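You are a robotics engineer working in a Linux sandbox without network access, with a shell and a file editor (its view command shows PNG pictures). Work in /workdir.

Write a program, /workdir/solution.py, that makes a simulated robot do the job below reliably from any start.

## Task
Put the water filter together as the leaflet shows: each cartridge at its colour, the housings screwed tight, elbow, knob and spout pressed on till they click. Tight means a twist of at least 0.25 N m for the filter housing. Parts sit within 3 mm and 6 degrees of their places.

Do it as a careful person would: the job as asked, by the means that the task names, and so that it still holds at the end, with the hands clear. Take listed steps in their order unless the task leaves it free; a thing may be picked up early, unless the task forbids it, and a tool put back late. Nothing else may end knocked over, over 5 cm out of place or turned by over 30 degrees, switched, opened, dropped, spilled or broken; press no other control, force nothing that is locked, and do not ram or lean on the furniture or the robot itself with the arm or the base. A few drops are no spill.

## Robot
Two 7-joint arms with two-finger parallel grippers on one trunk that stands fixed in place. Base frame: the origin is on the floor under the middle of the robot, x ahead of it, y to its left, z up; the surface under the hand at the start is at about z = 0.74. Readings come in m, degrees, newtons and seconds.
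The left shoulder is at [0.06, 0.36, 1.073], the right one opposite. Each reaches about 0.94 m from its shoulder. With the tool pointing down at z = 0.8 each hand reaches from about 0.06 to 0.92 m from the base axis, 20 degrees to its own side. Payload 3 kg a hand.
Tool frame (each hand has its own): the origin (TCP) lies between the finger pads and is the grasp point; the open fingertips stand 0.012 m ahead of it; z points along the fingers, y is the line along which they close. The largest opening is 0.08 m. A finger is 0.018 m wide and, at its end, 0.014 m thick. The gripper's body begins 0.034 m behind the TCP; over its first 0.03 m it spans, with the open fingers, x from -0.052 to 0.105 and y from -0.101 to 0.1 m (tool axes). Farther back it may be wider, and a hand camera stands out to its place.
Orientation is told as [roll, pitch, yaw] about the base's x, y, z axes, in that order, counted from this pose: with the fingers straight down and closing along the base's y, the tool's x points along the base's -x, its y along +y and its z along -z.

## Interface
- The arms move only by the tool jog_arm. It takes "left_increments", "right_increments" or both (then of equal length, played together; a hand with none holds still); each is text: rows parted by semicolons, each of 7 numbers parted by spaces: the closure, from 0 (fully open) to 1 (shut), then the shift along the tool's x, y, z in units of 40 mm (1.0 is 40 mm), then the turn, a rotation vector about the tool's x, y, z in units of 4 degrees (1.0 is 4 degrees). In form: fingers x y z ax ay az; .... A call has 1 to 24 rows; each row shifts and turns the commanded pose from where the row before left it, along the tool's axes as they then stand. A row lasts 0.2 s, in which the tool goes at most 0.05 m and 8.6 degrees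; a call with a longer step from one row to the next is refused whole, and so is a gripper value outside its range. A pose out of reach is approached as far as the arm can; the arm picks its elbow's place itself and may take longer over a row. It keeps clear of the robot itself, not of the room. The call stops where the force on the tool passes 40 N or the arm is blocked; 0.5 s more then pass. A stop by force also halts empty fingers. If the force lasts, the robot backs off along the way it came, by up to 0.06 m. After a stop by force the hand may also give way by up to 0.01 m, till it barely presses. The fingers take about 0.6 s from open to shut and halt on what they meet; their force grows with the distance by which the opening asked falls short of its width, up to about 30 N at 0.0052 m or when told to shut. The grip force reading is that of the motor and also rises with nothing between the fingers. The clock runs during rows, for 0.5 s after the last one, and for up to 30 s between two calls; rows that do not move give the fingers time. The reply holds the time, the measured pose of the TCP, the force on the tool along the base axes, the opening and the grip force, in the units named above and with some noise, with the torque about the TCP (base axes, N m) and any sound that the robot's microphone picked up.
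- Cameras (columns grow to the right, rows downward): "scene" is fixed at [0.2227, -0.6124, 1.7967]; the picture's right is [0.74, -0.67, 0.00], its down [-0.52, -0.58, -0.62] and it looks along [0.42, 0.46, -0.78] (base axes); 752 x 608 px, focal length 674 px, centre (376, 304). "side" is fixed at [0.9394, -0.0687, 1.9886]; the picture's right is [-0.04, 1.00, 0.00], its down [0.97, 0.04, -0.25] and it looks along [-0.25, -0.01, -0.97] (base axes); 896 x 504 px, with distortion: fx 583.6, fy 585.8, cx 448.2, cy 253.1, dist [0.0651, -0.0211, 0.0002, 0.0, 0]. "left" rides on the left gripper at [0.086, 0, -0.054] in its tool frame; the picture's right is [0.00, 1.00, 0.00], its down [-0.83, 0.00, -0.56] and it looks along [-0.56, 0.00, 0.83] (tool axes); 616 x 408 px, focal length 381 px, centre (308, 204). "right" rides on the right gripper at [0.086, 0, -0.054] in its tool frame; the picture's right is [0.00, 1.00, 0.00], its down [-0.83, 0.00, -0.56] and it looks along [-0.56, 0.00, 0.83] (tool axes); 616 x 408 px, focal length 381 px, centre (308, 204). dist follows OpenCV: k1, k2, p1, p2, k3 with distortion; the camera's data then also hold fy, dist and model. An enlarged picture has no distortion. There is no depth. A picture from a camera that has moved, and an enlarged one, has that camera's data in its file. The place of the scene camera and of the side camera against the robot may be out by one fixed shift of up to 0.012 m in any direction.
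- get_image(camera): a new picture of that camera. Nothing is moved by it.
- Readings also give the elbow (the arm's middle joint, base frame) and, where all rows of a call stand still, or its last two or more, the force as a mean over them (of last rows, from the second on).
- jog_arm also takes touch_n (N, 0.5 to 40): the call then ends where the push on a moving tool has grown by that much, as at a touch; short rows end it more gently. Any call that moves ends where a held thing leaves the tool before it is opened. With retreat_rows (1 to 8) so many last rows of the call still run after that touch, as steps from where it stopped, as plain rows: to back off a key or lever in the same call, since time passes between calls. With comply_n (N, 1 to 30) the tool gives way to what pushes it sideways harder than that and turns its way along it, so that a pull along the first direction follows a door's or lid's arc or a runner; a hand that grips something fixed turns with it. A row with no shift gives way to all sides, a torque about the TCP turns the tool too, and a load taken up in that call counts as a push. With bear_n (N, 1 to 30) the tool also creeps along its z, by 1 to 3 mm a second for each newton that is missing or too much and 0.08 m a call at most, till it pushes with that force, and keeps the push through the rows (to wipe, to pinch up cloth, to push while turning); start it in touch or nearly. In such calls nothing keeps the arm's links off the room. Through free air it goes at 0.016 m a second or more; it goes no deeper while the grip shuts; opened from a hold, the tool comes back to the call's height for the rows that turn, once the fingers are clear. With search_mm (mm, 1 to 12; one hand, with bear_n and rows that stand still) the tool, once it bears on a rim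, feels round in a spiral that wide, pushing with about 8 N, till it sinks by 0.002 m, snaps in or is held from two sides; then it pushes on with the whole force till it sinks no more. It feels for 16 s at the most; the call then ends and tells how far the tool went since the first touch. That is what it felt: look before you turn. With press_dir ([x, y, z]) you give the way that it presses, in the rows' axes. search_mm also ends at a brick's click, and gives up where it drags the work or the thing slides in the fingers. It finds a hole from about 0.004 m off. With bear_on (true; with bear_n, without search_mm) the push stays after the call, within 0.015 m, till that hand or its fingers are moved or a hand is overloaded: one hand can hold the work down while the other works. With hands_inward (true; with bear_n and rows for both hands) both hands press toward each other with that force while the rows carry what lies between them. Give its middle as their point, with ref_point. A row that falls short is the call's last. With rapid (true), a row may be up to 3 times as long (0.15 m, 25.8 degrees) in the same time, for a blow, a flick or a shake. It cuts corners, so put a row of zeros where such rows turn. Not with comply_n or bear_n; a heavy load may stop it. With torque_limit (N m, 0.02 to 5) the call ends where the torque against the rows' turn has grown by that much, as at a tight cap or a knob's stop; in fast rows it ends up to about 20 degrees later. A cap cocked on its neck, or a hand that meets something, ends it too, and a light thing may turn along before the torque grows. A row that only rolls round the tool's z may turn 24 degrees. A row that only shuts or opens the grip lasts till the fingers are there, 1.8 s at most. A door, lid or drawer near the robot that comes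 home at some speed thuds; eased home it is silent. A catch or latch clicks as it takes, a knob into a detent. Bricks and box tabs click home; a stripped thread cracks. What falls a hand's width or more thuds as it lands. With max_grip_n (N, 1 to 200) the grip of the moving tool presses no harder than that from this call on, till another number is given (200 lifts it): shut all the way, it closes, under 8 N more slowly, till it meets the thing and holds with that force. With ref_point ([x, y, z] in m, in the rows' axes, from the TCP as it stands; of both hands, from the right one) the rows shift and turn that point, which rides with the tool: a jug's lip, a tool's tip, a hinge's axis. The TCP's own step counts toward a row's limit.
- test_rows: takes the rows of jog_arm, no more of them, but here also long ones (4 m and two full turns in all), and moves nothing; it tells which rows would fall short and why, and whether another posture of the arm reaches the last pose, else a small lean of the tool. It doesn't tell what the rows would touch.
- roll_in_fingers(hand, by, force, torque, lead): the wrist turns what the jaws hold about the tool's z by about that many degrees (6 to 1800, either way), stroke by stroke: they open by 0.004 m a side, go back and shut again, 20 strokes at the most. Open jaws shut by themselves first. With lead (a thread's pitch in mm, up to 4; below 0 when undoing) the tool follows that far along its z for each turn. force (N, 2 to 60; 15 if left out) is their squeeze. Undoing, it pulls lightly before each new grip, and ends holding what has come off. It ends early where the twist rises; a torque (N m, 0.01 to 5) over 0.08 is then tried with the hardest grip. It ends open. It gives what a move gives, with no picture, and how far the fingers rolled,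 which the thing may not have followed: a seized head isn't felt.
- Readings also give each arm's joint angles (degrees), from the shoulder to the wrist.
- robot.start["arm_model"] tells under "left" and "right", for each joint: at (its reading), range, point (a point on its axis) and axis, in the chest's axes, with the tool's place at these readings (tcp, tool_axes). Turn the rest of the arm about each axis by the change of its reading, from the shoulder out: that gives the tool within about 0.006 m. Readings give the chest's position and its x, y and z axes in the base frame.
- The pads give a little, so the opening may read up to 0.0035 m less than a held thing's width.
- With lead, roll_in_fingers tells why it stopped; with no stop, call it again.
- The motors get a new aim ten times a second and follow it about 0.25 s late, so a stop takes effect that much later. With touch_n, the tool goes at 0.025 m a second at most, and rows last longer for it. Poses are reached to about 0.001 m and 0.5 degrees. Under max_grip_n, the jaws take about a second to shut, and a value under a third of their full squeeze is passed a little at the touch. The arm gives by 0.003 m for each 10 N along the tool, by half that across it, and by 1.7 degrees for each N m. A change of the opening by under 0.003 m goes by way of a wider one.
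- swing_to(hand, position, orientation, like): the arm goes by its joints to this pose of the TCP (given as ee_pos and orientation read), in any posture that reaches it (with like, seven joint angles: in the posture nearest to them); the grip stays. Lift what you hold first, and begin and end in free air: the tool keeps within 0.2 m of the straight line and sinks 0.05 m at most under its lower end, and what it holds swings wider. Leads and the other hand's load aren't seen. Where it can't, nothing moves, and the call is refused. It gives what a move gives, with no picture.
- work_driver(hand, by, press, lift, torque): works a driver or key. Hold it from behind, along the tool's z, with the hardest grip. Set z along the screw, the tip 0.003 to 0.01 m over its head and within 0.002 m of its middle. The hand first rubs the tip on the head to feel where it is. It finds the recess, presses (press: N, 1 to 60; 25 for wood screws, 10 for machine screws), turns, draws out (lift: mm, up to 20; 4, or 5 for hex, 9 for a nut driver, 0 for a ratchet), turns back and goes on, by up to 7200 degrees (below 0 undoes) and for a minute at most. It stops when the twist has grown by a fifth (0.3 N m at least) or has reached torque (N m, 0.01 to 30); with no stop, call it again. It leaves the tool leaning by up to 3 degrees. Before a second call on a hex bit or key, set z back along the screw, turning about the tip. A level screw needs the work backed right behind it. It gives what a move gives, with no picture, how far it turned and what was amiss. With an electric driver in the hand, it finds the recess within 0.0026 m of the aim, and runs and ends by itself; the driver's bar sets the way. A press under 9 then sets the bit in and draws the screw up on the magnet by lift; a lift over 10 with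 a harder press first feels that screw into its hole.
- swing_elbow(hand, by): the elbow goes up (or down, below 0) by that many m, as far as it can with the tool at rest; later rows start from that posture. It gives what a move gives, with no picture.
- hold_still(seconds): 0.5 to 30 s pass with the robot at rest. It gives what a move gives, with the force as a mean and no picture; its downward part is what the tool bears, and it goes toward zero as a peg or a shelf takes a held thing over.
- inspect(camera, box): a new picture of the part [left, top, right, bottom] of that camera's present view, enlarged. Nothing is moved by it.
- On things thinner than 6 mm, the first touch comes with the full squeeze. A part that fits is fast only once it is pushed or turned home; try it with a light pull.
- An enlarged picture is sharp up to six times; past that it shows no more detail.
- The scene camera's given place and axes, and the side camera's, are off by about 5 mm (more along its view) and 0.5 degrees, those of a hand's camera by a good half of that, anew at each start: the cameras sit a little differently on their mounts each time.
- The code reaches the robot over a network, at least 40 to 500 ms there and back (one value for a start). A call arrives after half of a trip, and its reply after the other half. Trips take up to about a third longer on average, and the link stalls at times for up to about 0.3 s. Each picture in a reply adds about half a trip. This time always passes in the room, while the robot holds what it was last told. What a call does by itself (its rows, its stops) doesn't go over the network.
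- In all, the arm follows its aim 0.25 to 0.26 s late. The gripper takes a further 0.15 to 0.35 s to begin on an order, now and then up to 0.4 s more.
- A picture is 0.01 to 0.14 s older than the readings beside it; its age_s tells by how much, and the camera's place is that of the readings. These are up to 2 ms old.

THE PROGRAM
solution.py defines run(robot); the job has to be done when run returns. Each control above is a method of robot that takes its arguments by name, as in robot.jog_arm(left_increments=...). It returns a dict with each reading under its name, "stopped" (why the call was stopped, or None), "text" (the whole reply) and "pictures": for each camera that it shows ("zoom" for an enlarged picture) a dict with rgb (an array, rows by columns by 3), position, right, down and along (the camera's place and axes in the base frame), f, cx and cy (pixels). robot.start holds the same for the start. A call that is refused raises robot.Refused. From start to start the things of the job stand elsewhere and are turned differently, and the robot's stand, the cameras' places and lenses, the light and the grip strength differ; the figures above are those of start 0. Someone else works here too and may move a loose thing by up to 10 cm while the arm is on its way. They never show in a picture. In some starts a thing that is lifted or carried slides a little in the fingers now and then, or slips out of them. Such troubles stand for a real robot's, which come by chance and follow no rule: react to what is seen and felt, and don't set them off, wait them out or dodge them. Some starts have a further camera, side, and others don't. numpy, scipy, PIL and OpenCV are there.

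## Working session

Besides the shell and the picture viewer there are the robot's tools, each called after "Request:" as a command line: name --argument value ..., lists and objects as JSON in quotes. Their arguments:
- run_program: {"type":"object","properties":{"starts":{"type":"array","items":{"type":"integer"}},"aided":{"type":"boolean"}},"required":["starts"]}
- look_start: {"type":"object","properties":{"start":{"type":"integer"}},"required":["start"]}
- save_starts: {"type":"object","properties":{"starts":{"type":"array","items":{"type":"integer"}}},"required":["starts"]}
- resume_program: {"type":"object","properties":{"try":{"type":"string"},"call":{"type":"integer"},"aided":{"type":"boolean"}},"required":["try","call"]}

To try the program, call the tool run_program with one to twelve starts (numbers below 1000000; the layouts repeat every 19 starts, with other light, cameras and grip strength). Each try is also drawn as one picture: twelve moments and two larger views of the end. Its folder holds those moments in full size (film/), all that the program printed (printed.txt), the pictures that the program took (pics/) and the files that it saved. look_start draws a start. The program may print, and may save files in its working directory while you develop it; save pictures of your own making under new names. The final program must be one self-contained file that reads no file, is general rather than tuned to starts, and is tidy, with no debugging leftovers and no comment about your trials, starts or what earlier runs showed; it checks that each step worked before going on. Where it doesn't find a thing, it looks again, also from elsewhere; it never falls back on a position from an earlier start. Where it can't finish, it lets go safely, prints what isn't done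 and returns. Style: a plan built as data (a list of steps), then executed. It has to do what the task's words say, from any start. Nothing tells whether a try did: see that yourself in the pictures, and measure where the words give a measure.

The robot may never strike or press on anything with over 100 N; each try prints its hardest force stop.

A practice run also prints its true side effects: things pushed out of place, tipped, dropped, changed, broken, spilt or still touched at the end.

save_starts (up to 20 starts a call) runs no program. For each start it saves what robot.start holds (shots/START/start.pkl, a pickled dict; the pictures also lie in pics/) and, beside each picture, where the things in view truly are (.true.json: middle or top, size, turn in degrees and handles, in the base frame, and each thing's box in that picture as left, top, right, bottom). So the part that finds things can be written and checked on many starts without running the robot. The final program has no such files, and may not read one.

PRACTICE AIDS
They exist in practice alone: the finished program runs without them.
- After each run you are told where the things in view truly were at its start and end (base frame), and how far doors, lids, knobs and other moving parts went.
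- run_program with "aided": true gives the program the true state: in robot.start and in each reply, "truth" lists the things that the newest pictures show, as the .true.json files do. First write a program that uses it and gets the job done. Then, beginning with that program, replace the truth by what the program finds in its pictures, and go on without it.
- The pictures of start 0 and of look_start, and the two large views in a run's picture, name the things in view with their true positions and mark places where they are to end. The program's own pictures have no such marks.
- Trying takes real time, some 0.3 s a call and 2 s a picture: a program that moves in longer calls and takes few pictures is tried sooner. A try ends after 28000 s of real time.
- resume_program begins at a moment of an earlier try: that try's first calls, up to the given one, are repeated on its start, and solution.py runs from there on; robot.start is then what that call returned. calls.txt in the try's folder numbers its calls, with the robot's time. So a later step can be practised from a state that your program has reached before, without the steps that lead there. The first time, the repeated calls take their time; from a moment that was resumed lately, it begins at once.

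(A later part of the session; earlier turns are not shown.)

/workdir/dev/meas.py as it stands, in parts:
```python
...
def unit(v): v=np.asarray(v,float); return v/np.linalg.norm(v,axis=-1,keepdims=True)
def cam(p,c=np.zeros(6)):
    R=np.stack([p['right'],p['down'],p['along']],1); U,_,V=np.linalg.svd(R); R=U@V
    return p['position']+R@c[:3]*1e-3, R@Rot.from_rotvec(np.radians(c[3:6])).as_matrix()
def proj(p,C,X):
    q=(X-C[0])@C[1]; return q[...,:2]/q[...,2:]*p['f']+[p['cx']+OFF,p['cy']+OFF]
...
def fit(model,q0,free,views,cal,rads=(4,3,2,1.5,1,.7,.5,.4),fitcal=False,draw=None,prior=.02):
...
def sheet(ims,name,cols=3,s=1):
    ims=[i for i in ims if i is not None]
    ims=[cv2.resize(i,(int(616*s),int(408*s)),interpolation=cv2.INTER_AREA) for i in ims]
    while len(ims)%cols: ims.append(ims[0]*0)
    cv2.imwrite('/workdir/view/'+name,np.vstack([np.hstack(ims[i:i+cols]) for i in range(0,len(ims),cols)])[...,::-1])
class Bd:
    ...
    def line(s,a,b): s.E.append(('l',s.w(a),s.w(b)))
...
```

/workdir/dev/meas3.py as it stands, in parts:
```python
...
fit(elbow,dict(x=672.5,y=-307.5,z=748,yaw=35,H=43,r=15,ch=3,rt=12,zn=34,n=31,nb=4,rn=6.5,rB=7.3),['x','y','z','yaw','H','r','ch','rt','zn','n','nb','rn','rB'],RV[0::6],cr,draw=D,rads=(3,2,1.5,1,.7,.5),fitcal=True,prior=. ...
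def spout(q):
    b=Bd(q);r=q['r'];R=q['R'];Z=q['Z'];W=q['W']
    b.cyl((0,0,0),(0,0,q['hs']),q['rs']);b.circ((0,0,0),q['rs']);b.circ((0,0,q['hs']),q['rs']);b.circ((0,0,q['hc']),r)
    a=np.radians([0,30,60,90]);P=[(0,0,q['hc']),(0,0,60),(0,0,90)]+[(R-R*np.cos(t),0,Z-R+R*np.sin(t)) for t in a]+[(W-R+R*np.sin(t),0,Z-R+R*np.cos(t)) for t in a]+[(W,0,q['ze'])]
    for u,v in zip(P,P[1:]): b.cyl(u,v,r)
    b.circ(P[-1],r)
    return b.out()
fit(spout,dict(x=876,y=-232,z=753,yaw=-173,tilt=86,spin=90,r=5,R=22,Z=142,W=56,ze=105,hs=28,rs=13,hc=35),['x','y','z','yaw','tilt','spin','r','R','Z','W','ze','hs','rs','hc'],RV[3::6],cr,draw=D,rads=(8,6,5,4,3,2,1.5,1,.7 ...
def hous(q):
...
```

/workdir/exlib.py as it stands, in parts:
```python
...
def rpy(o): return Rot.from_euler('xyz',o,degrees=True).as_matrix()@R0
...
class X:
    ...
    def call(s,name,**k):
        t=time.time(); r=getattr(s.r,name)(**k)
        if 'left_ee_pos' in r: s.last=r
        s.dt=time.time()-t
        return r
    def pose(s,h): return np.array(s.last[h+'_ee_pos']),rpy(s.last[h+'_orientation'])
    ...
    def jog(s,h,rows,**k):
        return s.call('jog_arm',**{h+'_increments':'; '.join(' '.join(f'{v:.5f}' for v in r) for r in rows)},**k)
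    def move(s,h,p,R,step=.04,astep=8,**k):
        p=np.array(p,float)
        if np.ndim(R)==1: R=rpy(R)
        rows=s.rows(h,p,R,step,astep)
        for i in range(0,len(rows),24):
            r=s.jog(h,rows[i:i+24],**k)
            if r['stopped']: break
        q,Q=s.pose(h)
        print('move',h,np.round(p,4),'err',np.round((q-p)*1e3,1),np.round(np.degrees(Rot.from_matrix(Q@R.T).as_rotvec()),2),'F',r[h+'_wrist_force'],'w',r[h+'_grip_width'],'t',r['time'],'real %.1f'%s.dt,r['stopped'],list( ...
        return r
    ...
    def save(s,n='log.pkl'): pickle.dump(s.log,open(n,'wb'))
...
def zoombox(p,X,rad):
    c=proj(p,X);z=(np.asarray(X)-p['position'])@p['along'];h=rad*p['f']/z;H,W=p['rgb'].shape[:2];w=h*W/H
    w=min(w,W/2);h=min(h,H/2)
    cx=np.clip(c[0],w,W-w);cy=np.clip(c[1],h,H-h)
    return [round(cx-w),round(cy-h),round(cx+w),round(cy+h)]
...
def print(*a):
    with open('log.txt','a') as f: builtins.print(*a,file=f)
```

View /workdir/view/m.png

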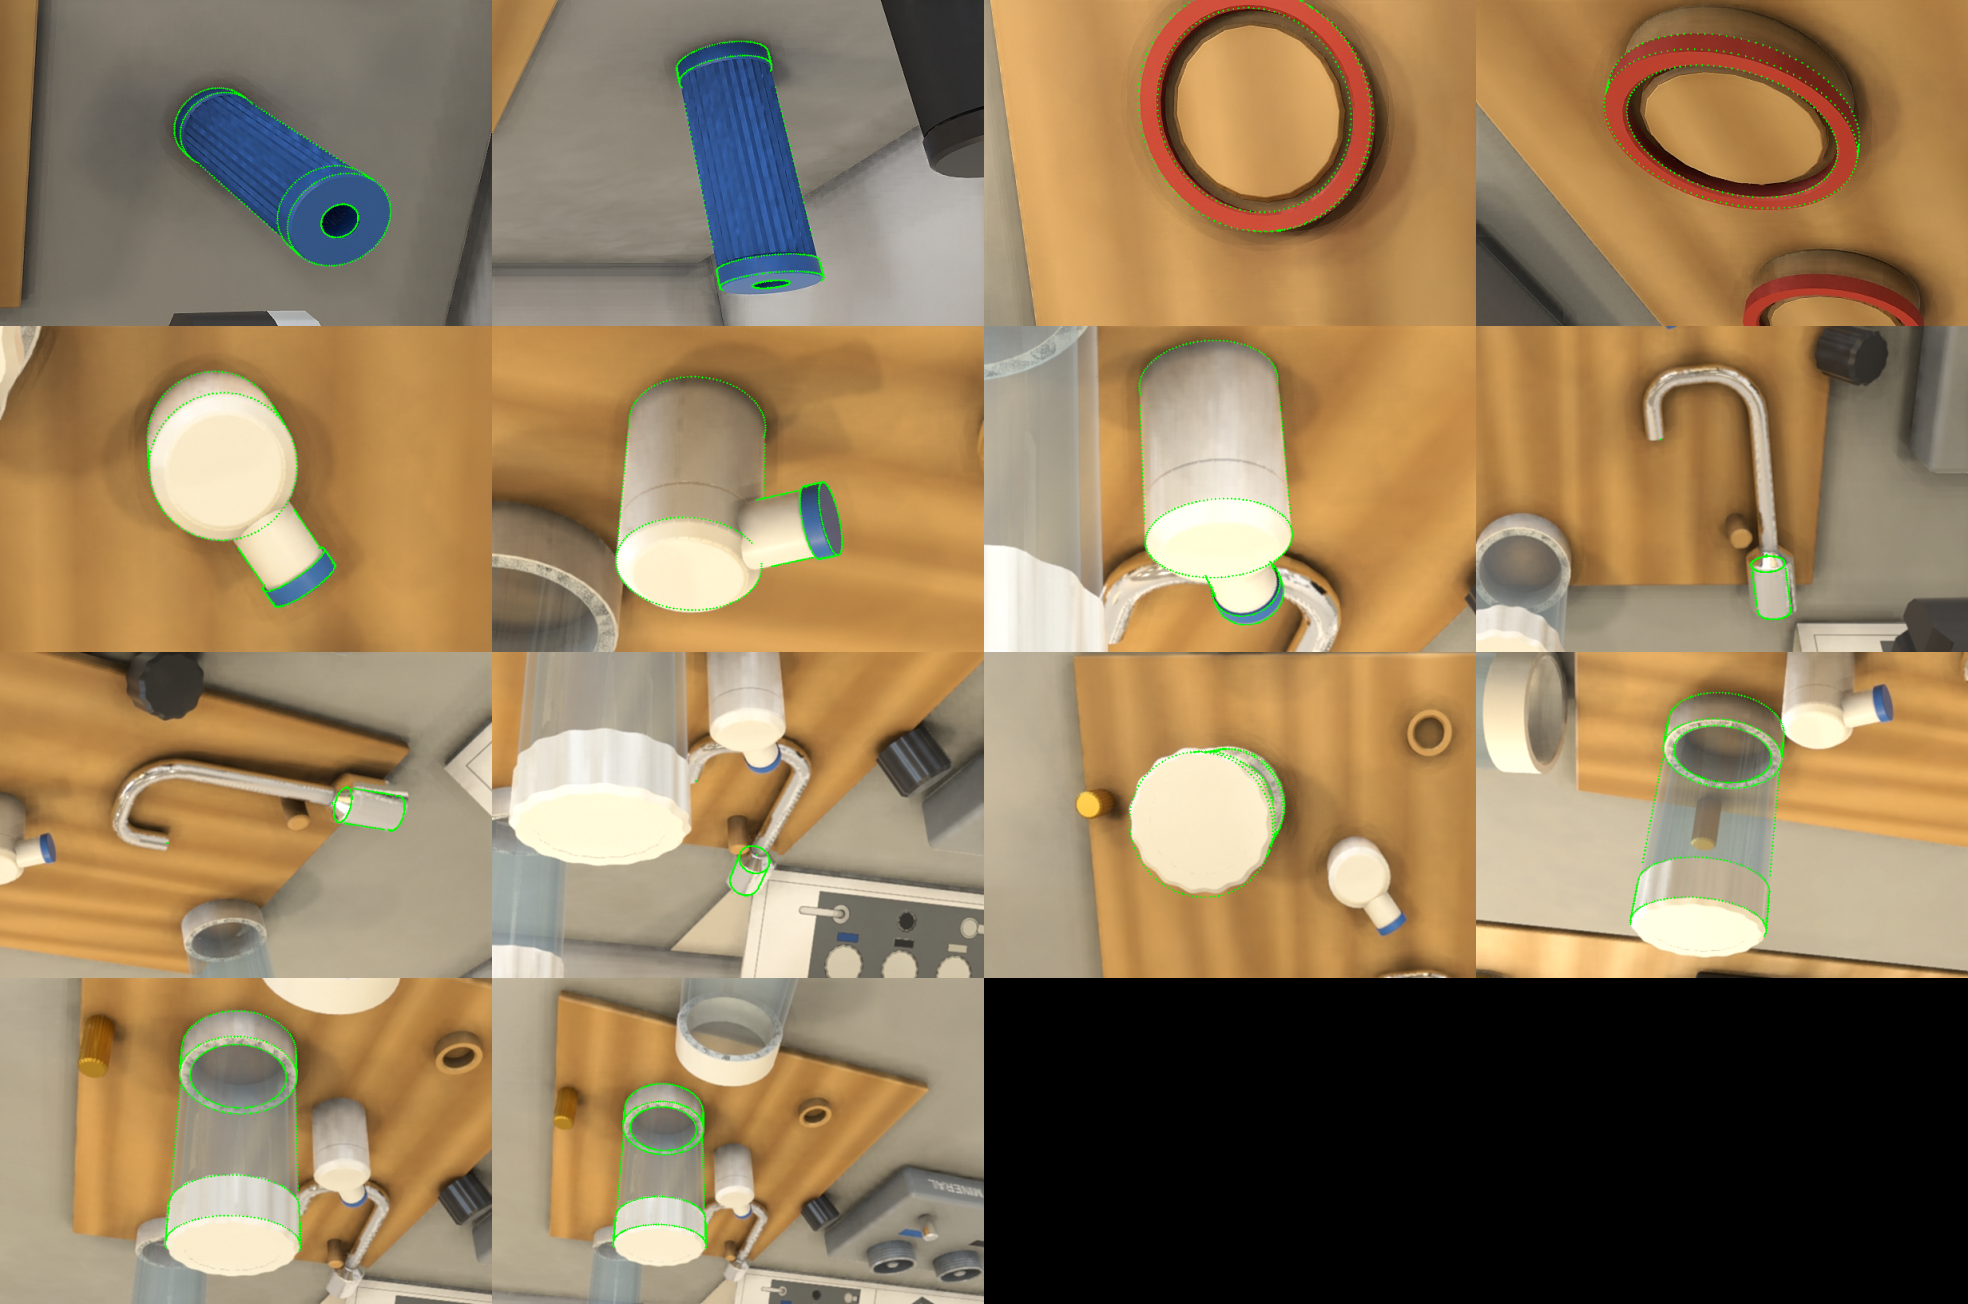

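```bash
cd /workdir/dev; cat > meas4.py <<'E'
from meas import *
import sys; sys.path.insert(0,'..')
cl,cr=pickle.load(open('cal.pkl','rb'))
RV=[p for p in L if p['cam']=='right' and p['box'] is not None]
D=[None]
src=open('meas3.py').read(); exec(src[src.index('def spout'):src.index('fit(spout')])
q=dict(x=872,y=-232,z=758,yaw=-171,tilt=93,spin=90,r=5,R=22,Z=142,W=56,ze=108,hs=28,rs=13,hc=35)
q,_=fit(spout,q,['x','y','z','yaw','tilt','spin'],RV[3::6],cr,rads=(8,6,5,4,3))
q,_=fit(spout,q,['x','y','z','yaw','tilt','spin','R','Z','W','ze','hs','hc'],RV[3::6],cr,rads=(3,2,1.5,1))
q,c=fit(spout,q,['x','y','z','yaw','tilt','spin','R','Z','W','ze','hs','hc','r','rs'],RV[3::6],cr,rads=(1,.7,.7),draw=D,fitcal=True,prior=.2)
sheet(D[1:],'m.png',3,1)
def S(s): return pickle.load(open(f'/workdir/shots/{s}/start.pkl','rb'))['pictures']
def ray(p,u): return unit(p['along']+p['right']*(u[0]-p['cx'])/p['f']+p['down']*(u[1]-p['cy'])/p['f'])
def onz(p,u,z=.74): d=ray(p,u); return p['position']+d*(z-p['position'][2])/d[2]
def ony(p,u,y): d=ray(p,u); return p['position']+d*(y-p['position'][1])/d[1]
for s,B,bl,br,tl,tr,bk,corner in ((0,(.767,-.022),(367,224),(514,335),(421,94),(593,199),(573,288),(317,103)),(10,(.667,.078),(1129-752,833-608),(1239-752,938-608),(1193-752,704-608),(1326-752,791-608),(1326-752,914-608),None),(14,(.667,-.022),(1956-1504,187),(2016-1504,369),(2056-1504,60),(2162-1504,245),(2133-1504,356),(1995-1504,53))):
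    p=S(s)['scene'];B=np.r_[B,.74];a=onz(p,bl);b=onz(p,br)
    print(s,*[np.round(v-B,3) for v in (a,b,ony(p,tl,a[1]),ony(p,tr,b[1]),onz(p,bk))],corner and np.round(onz(p,corner)-B,3))
p=S(0)['scene'];print('table',onz(p,(27,254))-[.767,-.022,.74]); p=S(4)['scene'];print(onz(p,(834-752,1031-608))-[.667,-.072,.74])
E
time python3 meas4.py; python3 - <<'E'
import pickle,cv2,numpy as np
L=pickle.load(open('/workdir/runs/004_start12/log.pkl','rb'))
exec(open('/workdir/exlib.py').read().split('import builtins')[0])
ims=[]
BOX=[((-.009,.009),(.04,.054),(-.008,.012)),((-.009,.009),(-.054,-.04),(-.008,.012)),((-.0105,.0105),(.047,.066),(-.036,-.008)),((-.0105,.0105),(-.066,-.047),(-.036,-.008)),((-.022,.022),(-.102,.102),(-.06,-.036)),((-.032,.032),(-.104,.104),(-.103,-.06)),((-.052,-.022),(-.016,.016),(-.082,-.038)),((.072,.112),(-.014,.014),(-.084,-.046))]
for p in L[-6::2]:
    r=p['read'];R=rpy(r['left_orientation']);t=np.array(r['left_ee_pos']);k=2
    im=cv2.resize(p['rgb'],None,fx=k,fy=k,interpolation=cv2.INTER_CUBIC)
    for b in BOX:
        C=np.array([[x,y,z] for x in b[0] for y in b[1] for z in b[2]]);u=(proj(p,C@R.T+t)*k).astype(int)
        for i in range(8):
            for j in (1,2,4):
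                if i&j: cv2.line(im,tuple(u[i]),tuple(u[i-j]),(0,255,0),1)
    ims.append(im[380:1100,330:1130])
cv2.imwrite('/workdir/view/m2.png',np.hstack(ims)[...,::-1])
E
```

```text
{'x': 870.2, 'y': -230.05, 'z': 762.06, 'yaw': -172.51, 'tilt': 92.74, 'spin': 87.3} cal [ 1.05 -3.41  4.9  -0.38  0.13  0.29] med 0.69
{'x': 869.47, 'y': -230.44, 'z': 762.97, 'yaw': -172.89, 'tilt': 93.58, 'spin': 87.96, 'R': 20.9, 'Z': 139.56, 'W': 56.64, 'ze': 107.34, 'hs': 30.05, 'hc': 35.27} cal [ 1.05 -3.41  4.9  -0.38  0.13  0.29] med 0.363
{'x': 869.79, 'y': -232.36, 'z': 764.53, 'yaw': -173.53, 'tilt': 94.04, 'spin': 88.29, 'R': 24.09, 'Z': 139.26, 'W': 57.17, 'ze': 106.86, 'hs': 30.56, 'hc': 35.22, 'r': 4.64, 'rs': 12.65} cal [ 1.32  0.47  4.88 -0.02 -0.03  0.4 ] med 0.223
0 [0.157 0.22  0.   ] [ 0.168 -0.198  0.   ] [0.305 0.22  0.265] [ 0.309 -0.198  0.266] [ 0.348 -0.2    0.   ] [0.358 0.645 0.   ]
10 [0.17  0.222 0.   ] [ 0.177 -0.191  0.   ] [0.316 0.222 0.263] [ 0.327 -0.191  0.26 ] [ 0.361 -0.206  0.   ] None
14 [0.178 0.224 0.   ] [ 0.173 -0.194 -0.   ] [0.326 0.224 0.261] [ 0.329 -0.194  0.26 ] [ 0.364 -0.203  0.   ] [ 0.374  0.645 -0.   ]
table [-0.44152976  0.63685989  0.        ]
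[-4.24395858e-01 -6.40119059e-01 -1.11022302e-16]
real	0m5.465s
user	0m8.162s
sys	0m0.155s
```

View /workdir/view/m.png

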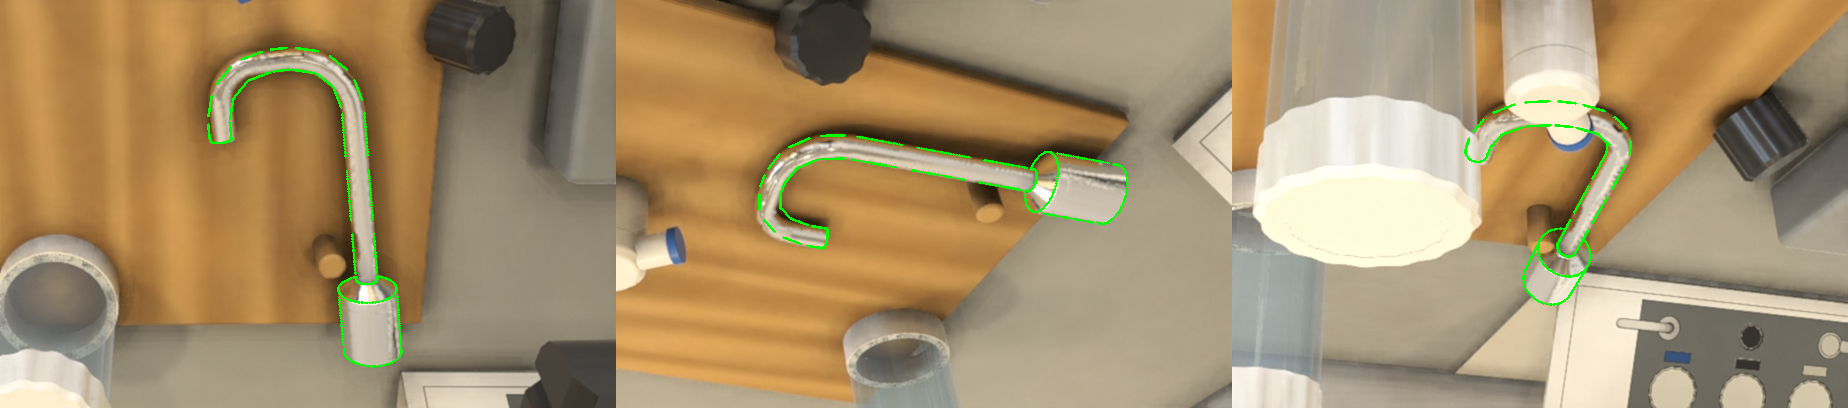

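View /workdir/view/m2.png

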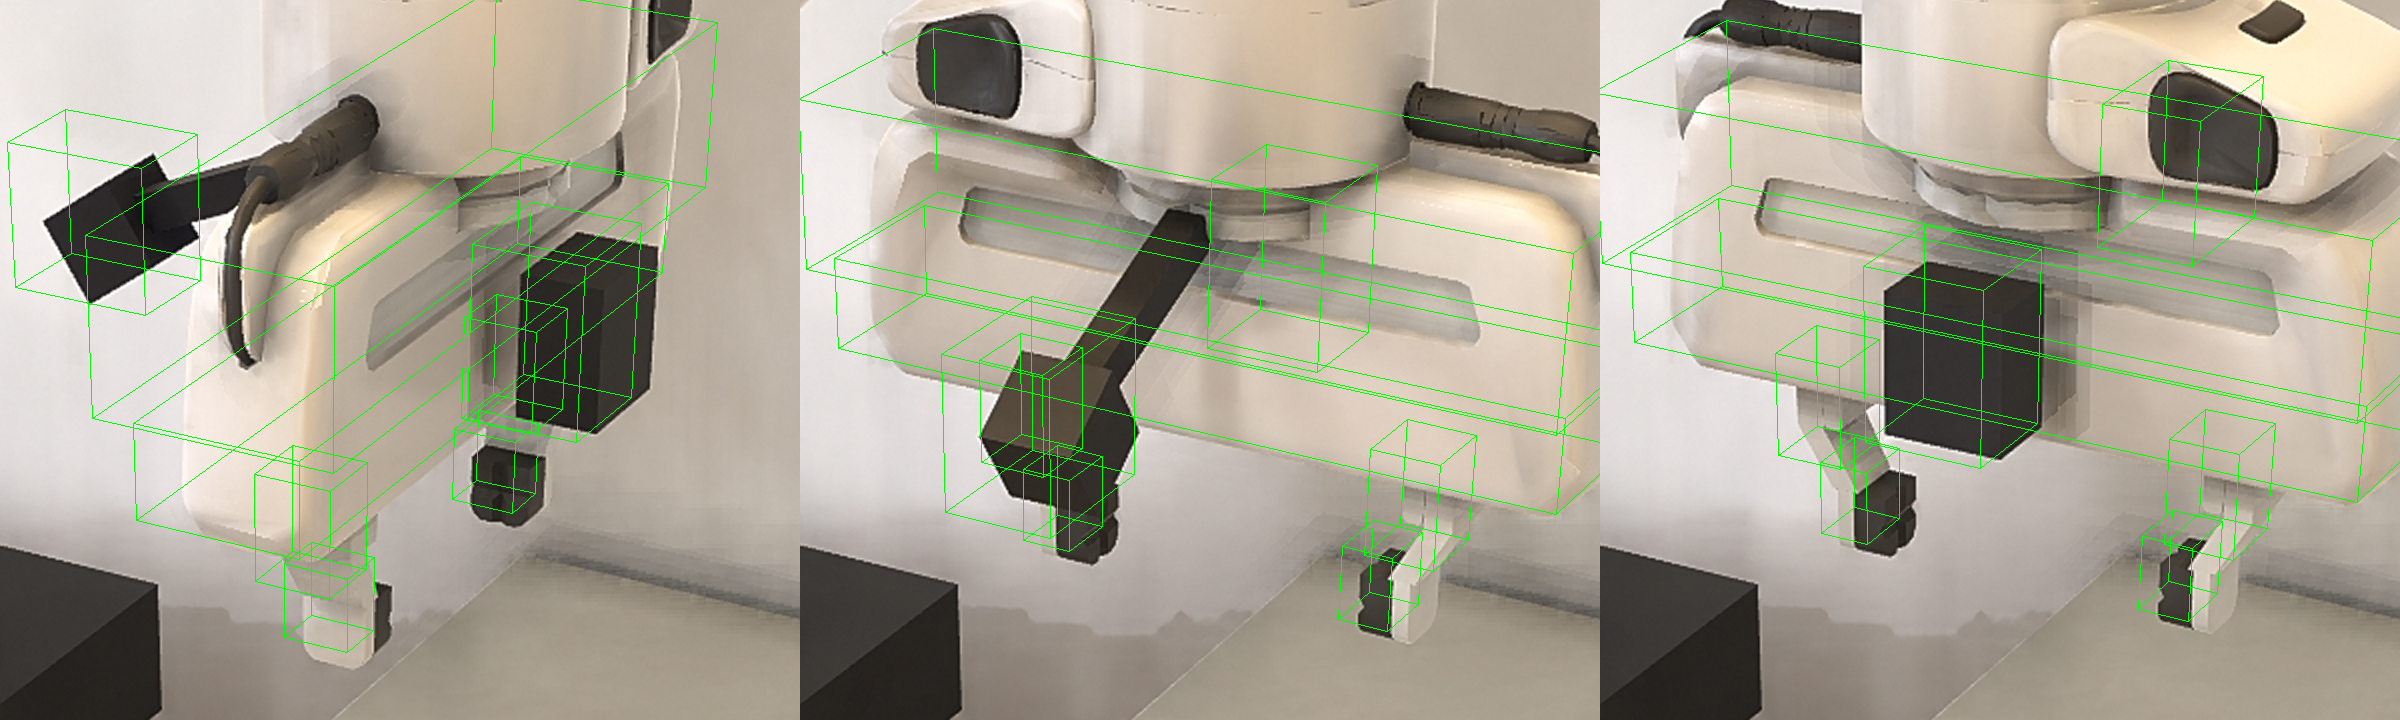

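```bash
cd /workdir; cat >> exlib.py <<'E'
class A:
    def __init__(s,x,h): s.x=x;s.h=h;s.sync();s.g=x.g[h]
    def sync(s): s.p,s.R=s.x.pose(s.h)
    def rep(s,tag,r):
        h=s.h;extra=[l for l in r['text'].split('\n') if not l.startswith(('left_','right_','chest','time','left joints','right joints'))]
        print(tag,np.round(np.array(r[h+'_ee_pos'])*1e3,1),r[h+'_orientation'],'F',r.get(h+'_mean force',r[h+'_wrist_force']),'M',r[h+'_moment'],'w',r[h+'_grip_width'],r[h+'_grip_force'],'t',r['time'],extra)
    def go(s,p,R=None,step=.04,astep=8,hold=0,tag='go',**k):
        p=np.array(p,float);R=s.R if R is None else rpy(R) if np.ndim(R)==1 else R
        rv=Rot.from_matrix(s.R.T@R).as_rotvec();d=p-s.p
        n=int(max(1,np.ceil(np.linalg.norm(d)/step),np.ceil(np.degrees(np.linalg.norm(rv))/astep)))
        rows=[[s.g,*((s.R@Rot.from_rotvec(rv*i/n).as_matrix()).T@d/n/.04),*(np.degrees(rv)/n/4)] for i in range(n)]+[[s.g]+[0]*6]*hold
        for i in range(0,len(rows),24):
            r=s.x.jog(s.h,rows[i:i+24],**k)
            if r['stopped']: break
        s.p,s.R=p,R
        if r['stopped'] or 'bear_n' in k: s.sync()
        if tag: s.rep(tag,r)
        return r
    def fine(s,p,R=None,n=4):
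        p=np.array(p,float);s.go(p,R,hold=1,tag=None);e=[]
        for i in range(n):
            d=p-s.x.pose(s.h)[0];e.append(np.round(d*1e3,1).tolist())
            if np.linalg.norm(d[:2])<.00035 or i==n-1: break
            s.go(s.p+d*.8,tag=None)
        print('fine',np.round(p*1e3,1),e)
    def grip(s,w,**k):
        s.g=float(np.clip(1-w/.08,0,1));r=s.x.jog(s.h,[[s.g]+[0]*6],**k);s.rep('grip',r)
    def up(s,dz,**k): return s.go(s.p+[0,0,dz],**k)
    def pic(s,X=None,rad=.05):
        P=s.x.pic(s.h)
        if X is not None: s.x.pic(s.h,zoombox(P,X,rad))
def tr(r,name): return [t for t in r['truth'] if t['name']==name]
def showtruth(x,cam='side'):
    r=x.call('get_image',camera=cam)
    print('TRUTH',[(t['name'][:8],t['centre'],t['yaw'],t['tilt']) for t in r['truth'] if abs(t['centre'][1]+.022)<.15])
E
cat > ex.py <<'E'
def run(robot):
    x=X(robot);l=A(x,'left');r=A(x,'right');S=robot.start
    B=np.array([.717,-.022,.74]);N=B+[.028,0,0]
    r.go([.5,-.5,1.05])
    p=np.array(tr(S,'sealing ring')[0]['centre']);p[2]=.7575+.0105
    l.go(p+[0,0,.1]);l.fine(p+[0,0,.025]);l.pic();l.up(-.025,touch_n=8);l.grip(0);l.up(.08);l.pic()
    l.go(N+[0,0,.11]);l.fine(N+[0,0,.053+.0105+.003]);l.pic(N+[0,0,.05])
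    l.up(-.022,touch_n=5,tag='ring down');l.pic();l.grip(.066);l.up(.1);showtruth(x)
    p=np.array(tr(S,'mineral cartridge')[0]['centre']);p[2]=.748+.083
    l.go(p+[0,0,.1]);l.fine(p+[0,0,.035]);l.pic();l.up(-.035,touch_n=8);l.grip(0);l.up(.08);l.pic()
    l.go(N+[0,0,.18]);l.fine(N+[0,0,.053+.083+.003]);l.pic(N+[0,0,.05])
    l.up(-.028,touch_n=5,tag='cart down');l.pic();l.grip(.066);l.up(.1);showtruth(x)
    l.go([.5,.45,1.05])
    p=np.array([.712,-.35,0.]);p=min((np.array(t['centre']) for t in tr(S,'filter housing')),key=lambda c:np.linalg.norm(c[:2]-p[:2]));p[2]=.748+.098
    r.go(p+[0,0,.1]);r.fine(p+[0,0,.035]);r.pic();r.up(-.035,touch_n=8);r.grip(0);r.up(.15);r.pic()
    r.go(N+[0,0,.25]);r.fine(N+[0,0,.135+.098]);r.pic();r.fine(N+[0,0,.053+.098+.003]);r.pic(N+[0,0,.05])
    r.up(-.02,touch_n=5,tag='hous down');r.pic(N+[0,0,.05]);showtruth(x)
    for i in range(5):
        o=x.call('roll_in_fingers',hand='right',by=360,force=20,torque=.35,lead=3);r.rep('roll',o);r.pic(N+[0,0,.05]);showtruth(x)
        if 'twist' in o['text'] or 'torque' in o['text']: break
    x.save()
E
cat exlib.py ex.py > solution.py
```

```text
(no output)
```

Request:
run_program --starts '[11]' --aided true

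```text
start 11: the program ran to its end; ended at 118 s after 89 calls; force stops 3, the hardest at 46 N; side effects: none; picture: runs/005_start11/film.png
truly, at the start (base frame, m): sealing ring middle [0.625, 0.238, 0.76], turned 93.0 degrees; sediment cartridge middle [0.786, 0.386, 0.795], turned 13.0 degrees; sealing ring middle [0.72, 0.242, 0.76], turned 93.0 degrees; carbon cartridge middle [0.406, 0.194, 0.787], turned 100.0 degrees; sealing ring middle [0.815, 0.247, 0.76], turned 93.0 degrees; mineral cartridge middle [0.658, 0.327, 0.795], turned 66.0 degrees; thimble strainer middle [0.851, -0.031, 0.754], turned 94.0 degrees; filter housing middle [0.583, -0.375, 0.802], turned -145.0 degrees; filter housing middle [0.712, -0.355, 0.802], turned -96.0 degrees; filter housing middle [0.854, -0.377, 0.802], turned 145.0 degrees; inlet elbow middle [0.659, -0.227, 0.77], turned -84.0 degrees; tap knob middle [0.71, -0.207, 0.76], turned 171.0 degrees; swivel spout middle [0.84, -0.28, 0.754], turned 78.0 degrees; housing board middle [0.717, -0.327, 0.754], turned -90.0 degrees; cartridge board middle [0.718, 0.297, 0.75], turned -87.0 degrees; water filter base middle [0.717, -0.022, 0.768], turned -90.0 degrees
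truly, at the end (base frame, m): sealing ring middle [0.625, 0.238, 0.76], turned 93.0 degrees; sediment cartridge middle [0.786, 0.386, 0.795], turned 13.0 degrees; sealing ring middle [0.72, 0.242, 0.76], turned 93.0 degrees; carbon cartridge middle [0.406, 0.194, 0.787], turned 100.0 degrees; sealing ring middle [0.815, 0.247, 0.76], turned 93.0 degrees; mineral cartridge middle [0.709, 0.047, 0.791], turned -22.0 degrees; thimble strainer middle [0.851, -0.031, 0.754], turned 94.0 degrees; filter housing middle [0.583, -0.375, 0.802], turned -145.0 degrees; filter housing middle [0.821, 0.08, 0.768], turned -1.0 degrees; filter housing middle [0.854, -0.377, 0.802], turned 145.0 degrees; inlet elbow middle [0.659, -0.227, 0.77], turned -84.0 degrees; tap knob middle [0.71, -0.207, 0.76], turned 171.0 degrees; swivel spout middle [0.84, -0.28, 0.754], turned 78.0 degrees; water filter base middle [0.722, -0.038, 0.768], turned -92.0 degrees; leaflet middle [0.987, -0.022, 0.873], turned -90.0 degrees; housing board middle [0.717, -0.327, 0.754], turned -90.0 degrees
```

```bash
cd /workdir; d=$(ls -d runs/* | tail -1); ls $d/pics | grep png | tr '\n' ' '; cat $d/log.txt | cut -c1-420; tail -3 $d/calls.txt
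```

```text
000_left.png 000_right.png 000_scene.png 000_side.png 008_left.png 013_left.png 018_left.png 019_zoom.png 021_left.png 025_side.png 031_left.png 036_left.png 043_left.png 044_zoom.png 046_left.png 050_side.png 059_right.png 064_right.png 071_right.png 077_right.png 078_zoom.png 080_right.png 081_zoom.png 082_side.png 086_right.png 087_zoom.png 088_side.png 090_right.png 091_zoom.png 092_side.png 095_right.png 096_zoom.png 097_side.png 099_right.png 100_zoom.png 101_side.png 104_right.png 105_zoom.png 106_side.png go [ 499.5 -500.8 1050.1] [0.1, -0.1, 0.1] F [0.8, 0.6, 0.8] M [-0.02, -0.03, -0.03] w 0.0798 0.0 t 1.9 []
go [625.7 237.3 869. ] [0.0, 0.0, 0.0] F [0.3, 0.6, 0.4] M [0.01, -0.01, 0.0] w 0.08 0.1 t 3.9 []
fine [625. 238. 793.] [[0.0, 1.2, -14.4], [-1.9, -0.4, -11.4], [-2.9, -0.5, -8.6], [-2.1, -0.5, -6.7]]
go [629.2 241.9 797.8] [6.2, -2.5, 1.1] F [0.7, 0.6, -0.3] M [-0.14, 0.08, 0.01] w 0.08 0.0 t 9.7 ['stops so far: 2, the hardest at 46 N', 'stopped in row 1 (left hand): the force on the tool passed its limit at 46 N (the readings are from after the stop); the commanded pose is now the measured one']
grip [628.3 239.1 798.5] [4.9, -2.4, 1.1] F [-0.18, -0.37, 0.48] M [-0.02, -0.01, 0.03] w 0.0001 27.6 t 11.4 ['stops so far: 2, the hardest at 46 N']
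go [629.  241.6 878.1] [5.0, -2.2, 1.0] F [0.4, -0.4, -0.9] M [0.0, 0.02, 0.02] w 0.0001 27.1 t 12.6 ['stops so far: 2, the hardest at 46 N']
go [743.4 -24.  855.5] [5.2, -2.0, 1.1] F [0.2, 0.1, 0.1] M [-0.02, 0.04, 0.02] w 0.0001 27.3 t 15.5 ['stops so far: 2, the hardest at 46 N']
fine [745.  -22.  806.5] [[2.2, 3.2, -4.7], [0.1, 0.3, -1.1]]
ring down [744.7 -22.3 804.7] [5.0, -2.1, 1.0] F [0.6, 0.3, 1.0] M [-0.01, -0.01, 0.02] w 0.0001 27.4 t 19.8 ['stops so far: 2, the hardest at 46 N', "stopped in row 1 (left hand): the force on the tool changed by as much as was asked; the commanded pose now lies on the row's line, as far along as the tool got"]
grip [747.7 -13.2 807.2] [5.4, -2.1, 0.9] F [-2.09, 5.62, 2.14] M [0.06, -0.02, 0.04] w 0.0481 0.0 t 21.8 ['stops so far: 3, the hardest at 46 N', 'stopped in row 1 (left hand): the force on the tool passed its limit at 40 N (the readings are from after the stop); the commanded pose is now the measured one']
go [747.4 -13.7 905.5] [5.8, -1.9, 1.3] F [-0.3, -0.7, 0.7] M [0.01, -0.01, -0.01] w 0.0658 0.0 t 23.2 ['stops so far: 3, the hardest at 46 N']
TRUTH [('thimble ', [0.851, -0.031, 0.754], 94.0, 0), ('water fi', [0.722, -0.038, 0.768], -92.0, 0), ('leaflet', [0.987, -0.022, 0.873], -90.0, 0)]
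go [659.7 334.7 938.3] [5.6, -2.1, 1.2] F [0.1, 0.0, 0.2] M [0.03, 0.02, -0.01] w 0.0658 0.0 t 26.3 ['stops so far: 3, the hardest at 46 N']
fine [658. 327. 866.] [[-0.8, -9.0, -5.2], [-0.2, -1.7, -1.5], [0.0, -0.2, -0.7]]
go [657.5 328.3 831.4] [5.7, -2.1, 1.3] F [-1.1, -0.5, -0.2] M [-0.04, 0.0, 0.01] w 0.0658 0.1 t 32.2 ['stops so far: 3, the hardest at 46 N']
grip [658.3 326.5 833.7] [5.3, -2.1, 1.2] F [-0.23, -1.09, 1.69] M [-0.24, 0.05, -0.02] w 0.0356 34.7 t 33.5 ['stops so far: 3, the hardest at 46 N']
go [657.8 326.3 911.5] [5.7, -2.0, 1.2] F [0.3, 0.0, -1.1] M [0.02, 0.01, 0.04] w 0.0352 35.4 t 34.7 ['stops so far: 3, the hardest at 46 N']
go [745.1 -12.9 922. ] [5.8, -2.1, 1.3] F [-0.7, -0.2, -0.3] M [-0.03, -0.01, 0.01] w 0.0352 35.5 t 37.7 ['stops so far: 3, the hardest at 46 N']
fine [745. -22. 879.] [[-1.4, -9.9, -2.0], [-0.5, -2.1, -1.3], [-0.2, -1.2, -1.2], [-0.3, -0.1, -1.1]]
cart down [745.2 -21.9 880.1] [5.7, -2.0, 1.3] F [-0.4, 0.5, 0.2] M [0.03, 0.01, 0.01] w 0.0352 35.0 t 44.2 ['stops so far: 3, the hardest at 46 N', "stopped in row 1 (left hand): the force on the tool changed by as much as was asked; the commanded pose now lies on the row's line, as far along as the tool got"]
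grip [744.4 -22.5 879.9] [5.7, -2.1, 1.2] F [0.12, 0.12, 0.19] M [0.0, -0.03, 0.03] w 0.0666 0.1 t 46.0 ['stops so far: 3, the hardest at 46 N']
go [744.2 -23.  979.1] [5.7, -2.0, 1.2] F [0.1, 0.4, -0.8] M [0.02, -0.01, 0.01] w 0.0666 0.1 t 47.3 ['stops so far: 3, the hardest at 46 N']
TRUTH [('mineral ', [0.709, 0.047, 0.792], -23.0, 90), ('thimble ', [0.851, -0.031, 0.754], 94.0, 0), ('water fi', [0.722, -0.038, 0.768], -92.0, 0), ('leaflet', [0.987, -0.022, 0.873], -90.0, 0)]
go [ 500.1  449.8 1049.7] [5.6, -2.1, 1.1] F [0.4, -0.1, -0.4] M [0.01, 0.01, 0.0] w 0.0666 0.0 t 51.3 ['stops so far: 3, the hardest at 46 N']
go [ 710.8 -355.1  946.2] [-0.1, 0.2, 0.0] F [-0.3, 0.4, -0.7] M [0.01, 0.0, 0.02] w 0.0798 0.1 t 53.5 ['stops so far: 3, the hardest at 46 N']
fine [ 712. -355.  881.] [[0.6, 0.9, 0.2], [-0.5, 0.4, 0.0], [1.0, 0.0, 0.4], [0.0, -0.6, 0.1]]
go [ 711.1 -354.5  845.6] [0.0, 0.0, 0.0] F [-0.6, -0.1, 0.1] M [-0.02, 0.0, -0.02] w 0.0798 0.0 t 60.3 ['stops so far: 3, the hardest at 46 N']
grip [ 711.1 -354.5  845.6] [0.0, 0.0, 0.1] F [-0.11, 0.09, -0.04] M [-0.03, -0.02, 0.01] w 0.0554 34.6 t 62.2 ['stops so far: 3, the hardest at 46 N']
go [ 711.2 -354.2  995.2] [0.0, 0.1, 0.0] F [0.1, -0.3, -1.7] M [-0.01, 0.0, 0.0] w 0.0554 35.2 t 63.7 ['stops so far: 3, the hardest at 46 N']
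go [744.2 -22.5 990.2] [-0.1, 0.0, 0.0] F [1.4, -0.8, -0.8] M [0.03, 0.02, -0.04] w 0.0554 35.3 t 66.7 ['stops so far: 3, the hardest at 46 N']
fine [745. -22. 973.] [[0.3, 0.8, 0.4], [0.8, 0.1, -0.6], [0.0, -0.4, 0.3], [-0.4, 0.4, -0.1]]
fine [745. -22. 894.] [[0.5, 0.1, 0.1], [0.6, 0.1, -0.3], [-0.8, 0.6, 0.4], [0.1, -0.5, 0.2]]
hous down [745.  -21.6 891.6] [0.0, 0.0, 0.1] F [0.2, 0.7, -0.8] M [-0.02, -0.04, 0.01] w 0.0554 34.5 t 77.8 ['stops so far: 3, the hardest at 46 N', "stopped in row 1 (right hand): the force on the tool changed by as much as was asked; the commanded pose now lies on the row's line, as far along as the tool got"]
TRUTH [('mineral ', [0.709, 0.047, 0.792], -23.0, 90), ('thimble ', [0.851, -0.031, 0.754], 94.0, 0), ('filter h', [0.746, -0.022, 0.848], -97.0, 0), ('water fi', [0.722, -0.038, 0.768], -92.0, 0), ('leaflet', [0.987, -0.022, 0.873], -90.0, 0)]
roll [744.7 -21.2 888.8] [0.0, 0.0, 119.9] F [-0.07, -0.01, 0.2] M [-0.04, 0.01, -0.03] w 0.0 17.7 t 102.4 ['stops so far: 3, the hardest at 46 N', 'fingers rolled: 60.0', 'strokes: 1', 'stopped: the grip shut on nothing']
TRUTH [('mineral ', [0.709, 0.047, 0.791], -22.0, 90), ('thimble ', [0.851, -0.031, 0.754], 94.0, 0), ('filter h', [0.821, 0.08, 0.768], -1.0, 90), ('water fi', [0.722, -0.038, 0.768], -92.0, 0), ('leaflet', [0.987, -0.022, 0.873], -90.0, 0)]
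roll [744.6 -21.2 888.8] [0.0, 0.0, 119.9] F [-0.12, -0.19, -0.14] M [-0.02, -0.02, 0.02] w 0.0 18.1 t 105.9 ['stops so far: 3, the hardest at 46 N', 'fingers rolled: 0.0', 'strokes: 0', 'stopped: the jaws are shut, and hold nothing']
TRUTH [('mineral ', [0.709, 0.047, 0.791], -22.0, 90), ('thimble ', [0.851, -0.031, 0.754], 94.0, 0), ('filter h', [0.821, 0.08, 0.768], -1.0, 90), ('water fi', [0.722, -0.038, 0.768], -92.0, 0), ('leaflet', [0.987, -0.022, 0.873], -90.0, 0)]
roll [744.7 -21.2 888.8] [0.0, 0.0, 119.9] F [-0.1, -0.1, 0.09] M [0.02, -0.02, -0.02] w 0.0 18.3 t 109.4 ['stops so far: 3, the hardest at 46 N', 'fingers rolled: 0.0', 'strokes: 0', 'stopped: the jaws are shut, and hold nothing']
TRUTH [('mineral ', [0.709, 0.047, 0.791], -22.0, 90), ('thimble ', [0.851, -0.031, 0.754], 94.0, 0), ('filter h', [0.821, 0.08, 0.768], -1.0, 90), ('water fi', [0.722, -0.038, 0.768], -92.0, 0), ('leaflet', [0.987, -0.022, 0.873], -90.0, 0)]
roll [744.7 -21.2 888.8] [0.0, 0.0, 119.9] F [0.06, -0.02, -0.1] M [0.01, -0.01, -0.02] w 0.0 18.2 t 112.8 ['stops so far: 3, the hardest at 46 N', 'fingers rolled: 0.0', 'strokes: 0', 'stopped: the jaws are shut, and hold nothing']
TRUTH [('mineral ', [0.709, 0.047, 0.791], -22.0, 90), ('thimble ', [0.851, -0.031, 0.754], 94.0, 0), ('filter h', [0.821, 0.08, 0.768], -1.0, 90), ('water fi', [0.722, -0.038, 0.768], -92.0, 0), ('leaflet', [0.987, -0.022, 0.873], -90.0, 0)]
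roll [744.7 -21.2 888.8] [0.0, 0.0, 119.9] F [-0.05, -0.15, 0.1] M [0.03, -0.01, 0.02] w 0.0 18.1 t 116.3 ['stops so far: 3, the hardest at 46 N', 'fingers rolled: 0.0', 'strokes: 0', 'stopped: the jaws are shut, and hold nothing']
TRUTH [('mineral ', [0.709, 0.047, 0.791], -22.0, 90), ('thimble ', [0.851, -0.031, 0.754], 94.0, 0), ('filter h', [0.821, 0.08, 0.768], -1.0, 90), ('water fi', [0.722, -0.038, 0.768], -92.0, 0), ('leaflet', [0.987, -0.022, 0.873], -90.0, 0)]
87 116.6 s get_image
88 116.9 s inspect
89 117.3 s get_image
```

```bash
cd /workdir; sed -i "s/p=np.array(tr(S,'sealing ring')\[0\]\['centre'\])/p=np.array(tr(S,'sealing ring')[2]['centre']);print(p)/; s/if 'twist' in o\['text'\] or 'torque' in o\['text'\]: break/if 'twist' in o['text'] or 'torque' in o['text'] or 'nothing' in o['text']: break/" ex.py; sed -i "s/'left joints','right joints'/'stops so'/" exlib.py; cat exlib.py ex.py > solution.py
```

```text
(no output)
```

Request:
run_program --starts '[11]' --aided true

```text
start 11: the program ran to its end; ended at 187 s after 82 calls; force stops 0; side effects: none; picture: runs/006_start11/film.png
truly, at the start (base frame, m): sealing ring middle [0.625, 0.238, 0.76], turned 93.0 degrees; sediment cartridge middle [0.786, 0.386, 0.795], turned 13.0 degrees; sealing ring middle [0.72, 0.242, 0.76], turned 93.0 degrees; carbon cartridge middle [0.406, 0.194, 0.787], turned 100.0 degrees; sealing ring middle [0.815, 0.247, 0.76], turned 93.0 degrees; mineral cartridge middle [0.658, 0.327, 0.795], turned 66.0 degrees; thimble strainer middle [0.851, -0.031, 0.754], turned 94.0 degrees; filter housing middle [0.583, -0.375, 0.802], turned -145.0 degrees; filter housing middle [0.712, -0.355, 0.802], turned -96.0 degrees; filter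 housing middle [0.854, -0.377, 0.802], turned 145.0 degrees; inlet elbow middle [0.659, -0.227, 0.77], turned -84.0 degrees; tap knob middle [0.71, -0.207, 0.76], turned 171.0 degrees; swivel spout middle [0.84, -0.28, 0.754], turned 78.0 degrees; housing board middle [0.717, -0.327, 0.754], turned -90.0 degrees; cartridge board middle [0.718, 0.297, 0.75], turned -87.0 degrees; water filter base middle [0.717, -0.022, 0.768], turned -90.0 degrees
truly, at the end (base frame, m): sealing ring middle [0.625, 0.238, 0.76], turned 93.0 degrees; sediment cartridge middle [0.786, 0.386, 0.795], turned 13.0 degrees; sealing ring middle [0.72, 0.242, 0.76], turned 93.0 degrees; carbon cartridge middle [0.406, 0.194, 0.787], turned 100.0 degrees; sealing ring middle [0.744, -0.022, 0.776], turned 90.0 degrees; mineral cartridge middle [0.745, -0.023, 0.821], turned 66.0 degrees; thimble strainer middle [0.851, -0.031, 0.754], turned 94.0 degrees; filter housing middle [0.583, -0.375, 0.802], turned -145.0 degrees; filter housing middle [0.745, -0.022, 0.833], turned -105.0 degrees; filter housing middle [0.854, -0.377, 0.802], turned 145.0 degrees; inlet elbow middle [0.659, -0.227, 0.77], turned -84.0 degrees; tap knob middle [0.71, -0.207, 0.76], turned 171.0 degrees; swivel spout middle [0.84, -0.28, 0.754], turned 78.0 degrees; water filter base middle [0.717, -0.022, 0.768], turned -90.0 degrees; leaflet middle [0.987, -0.022, 0.873], turned -90.0 degrees; housing board middle [0.717, -0.327, 0.754], turned -90.0 degrees
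```

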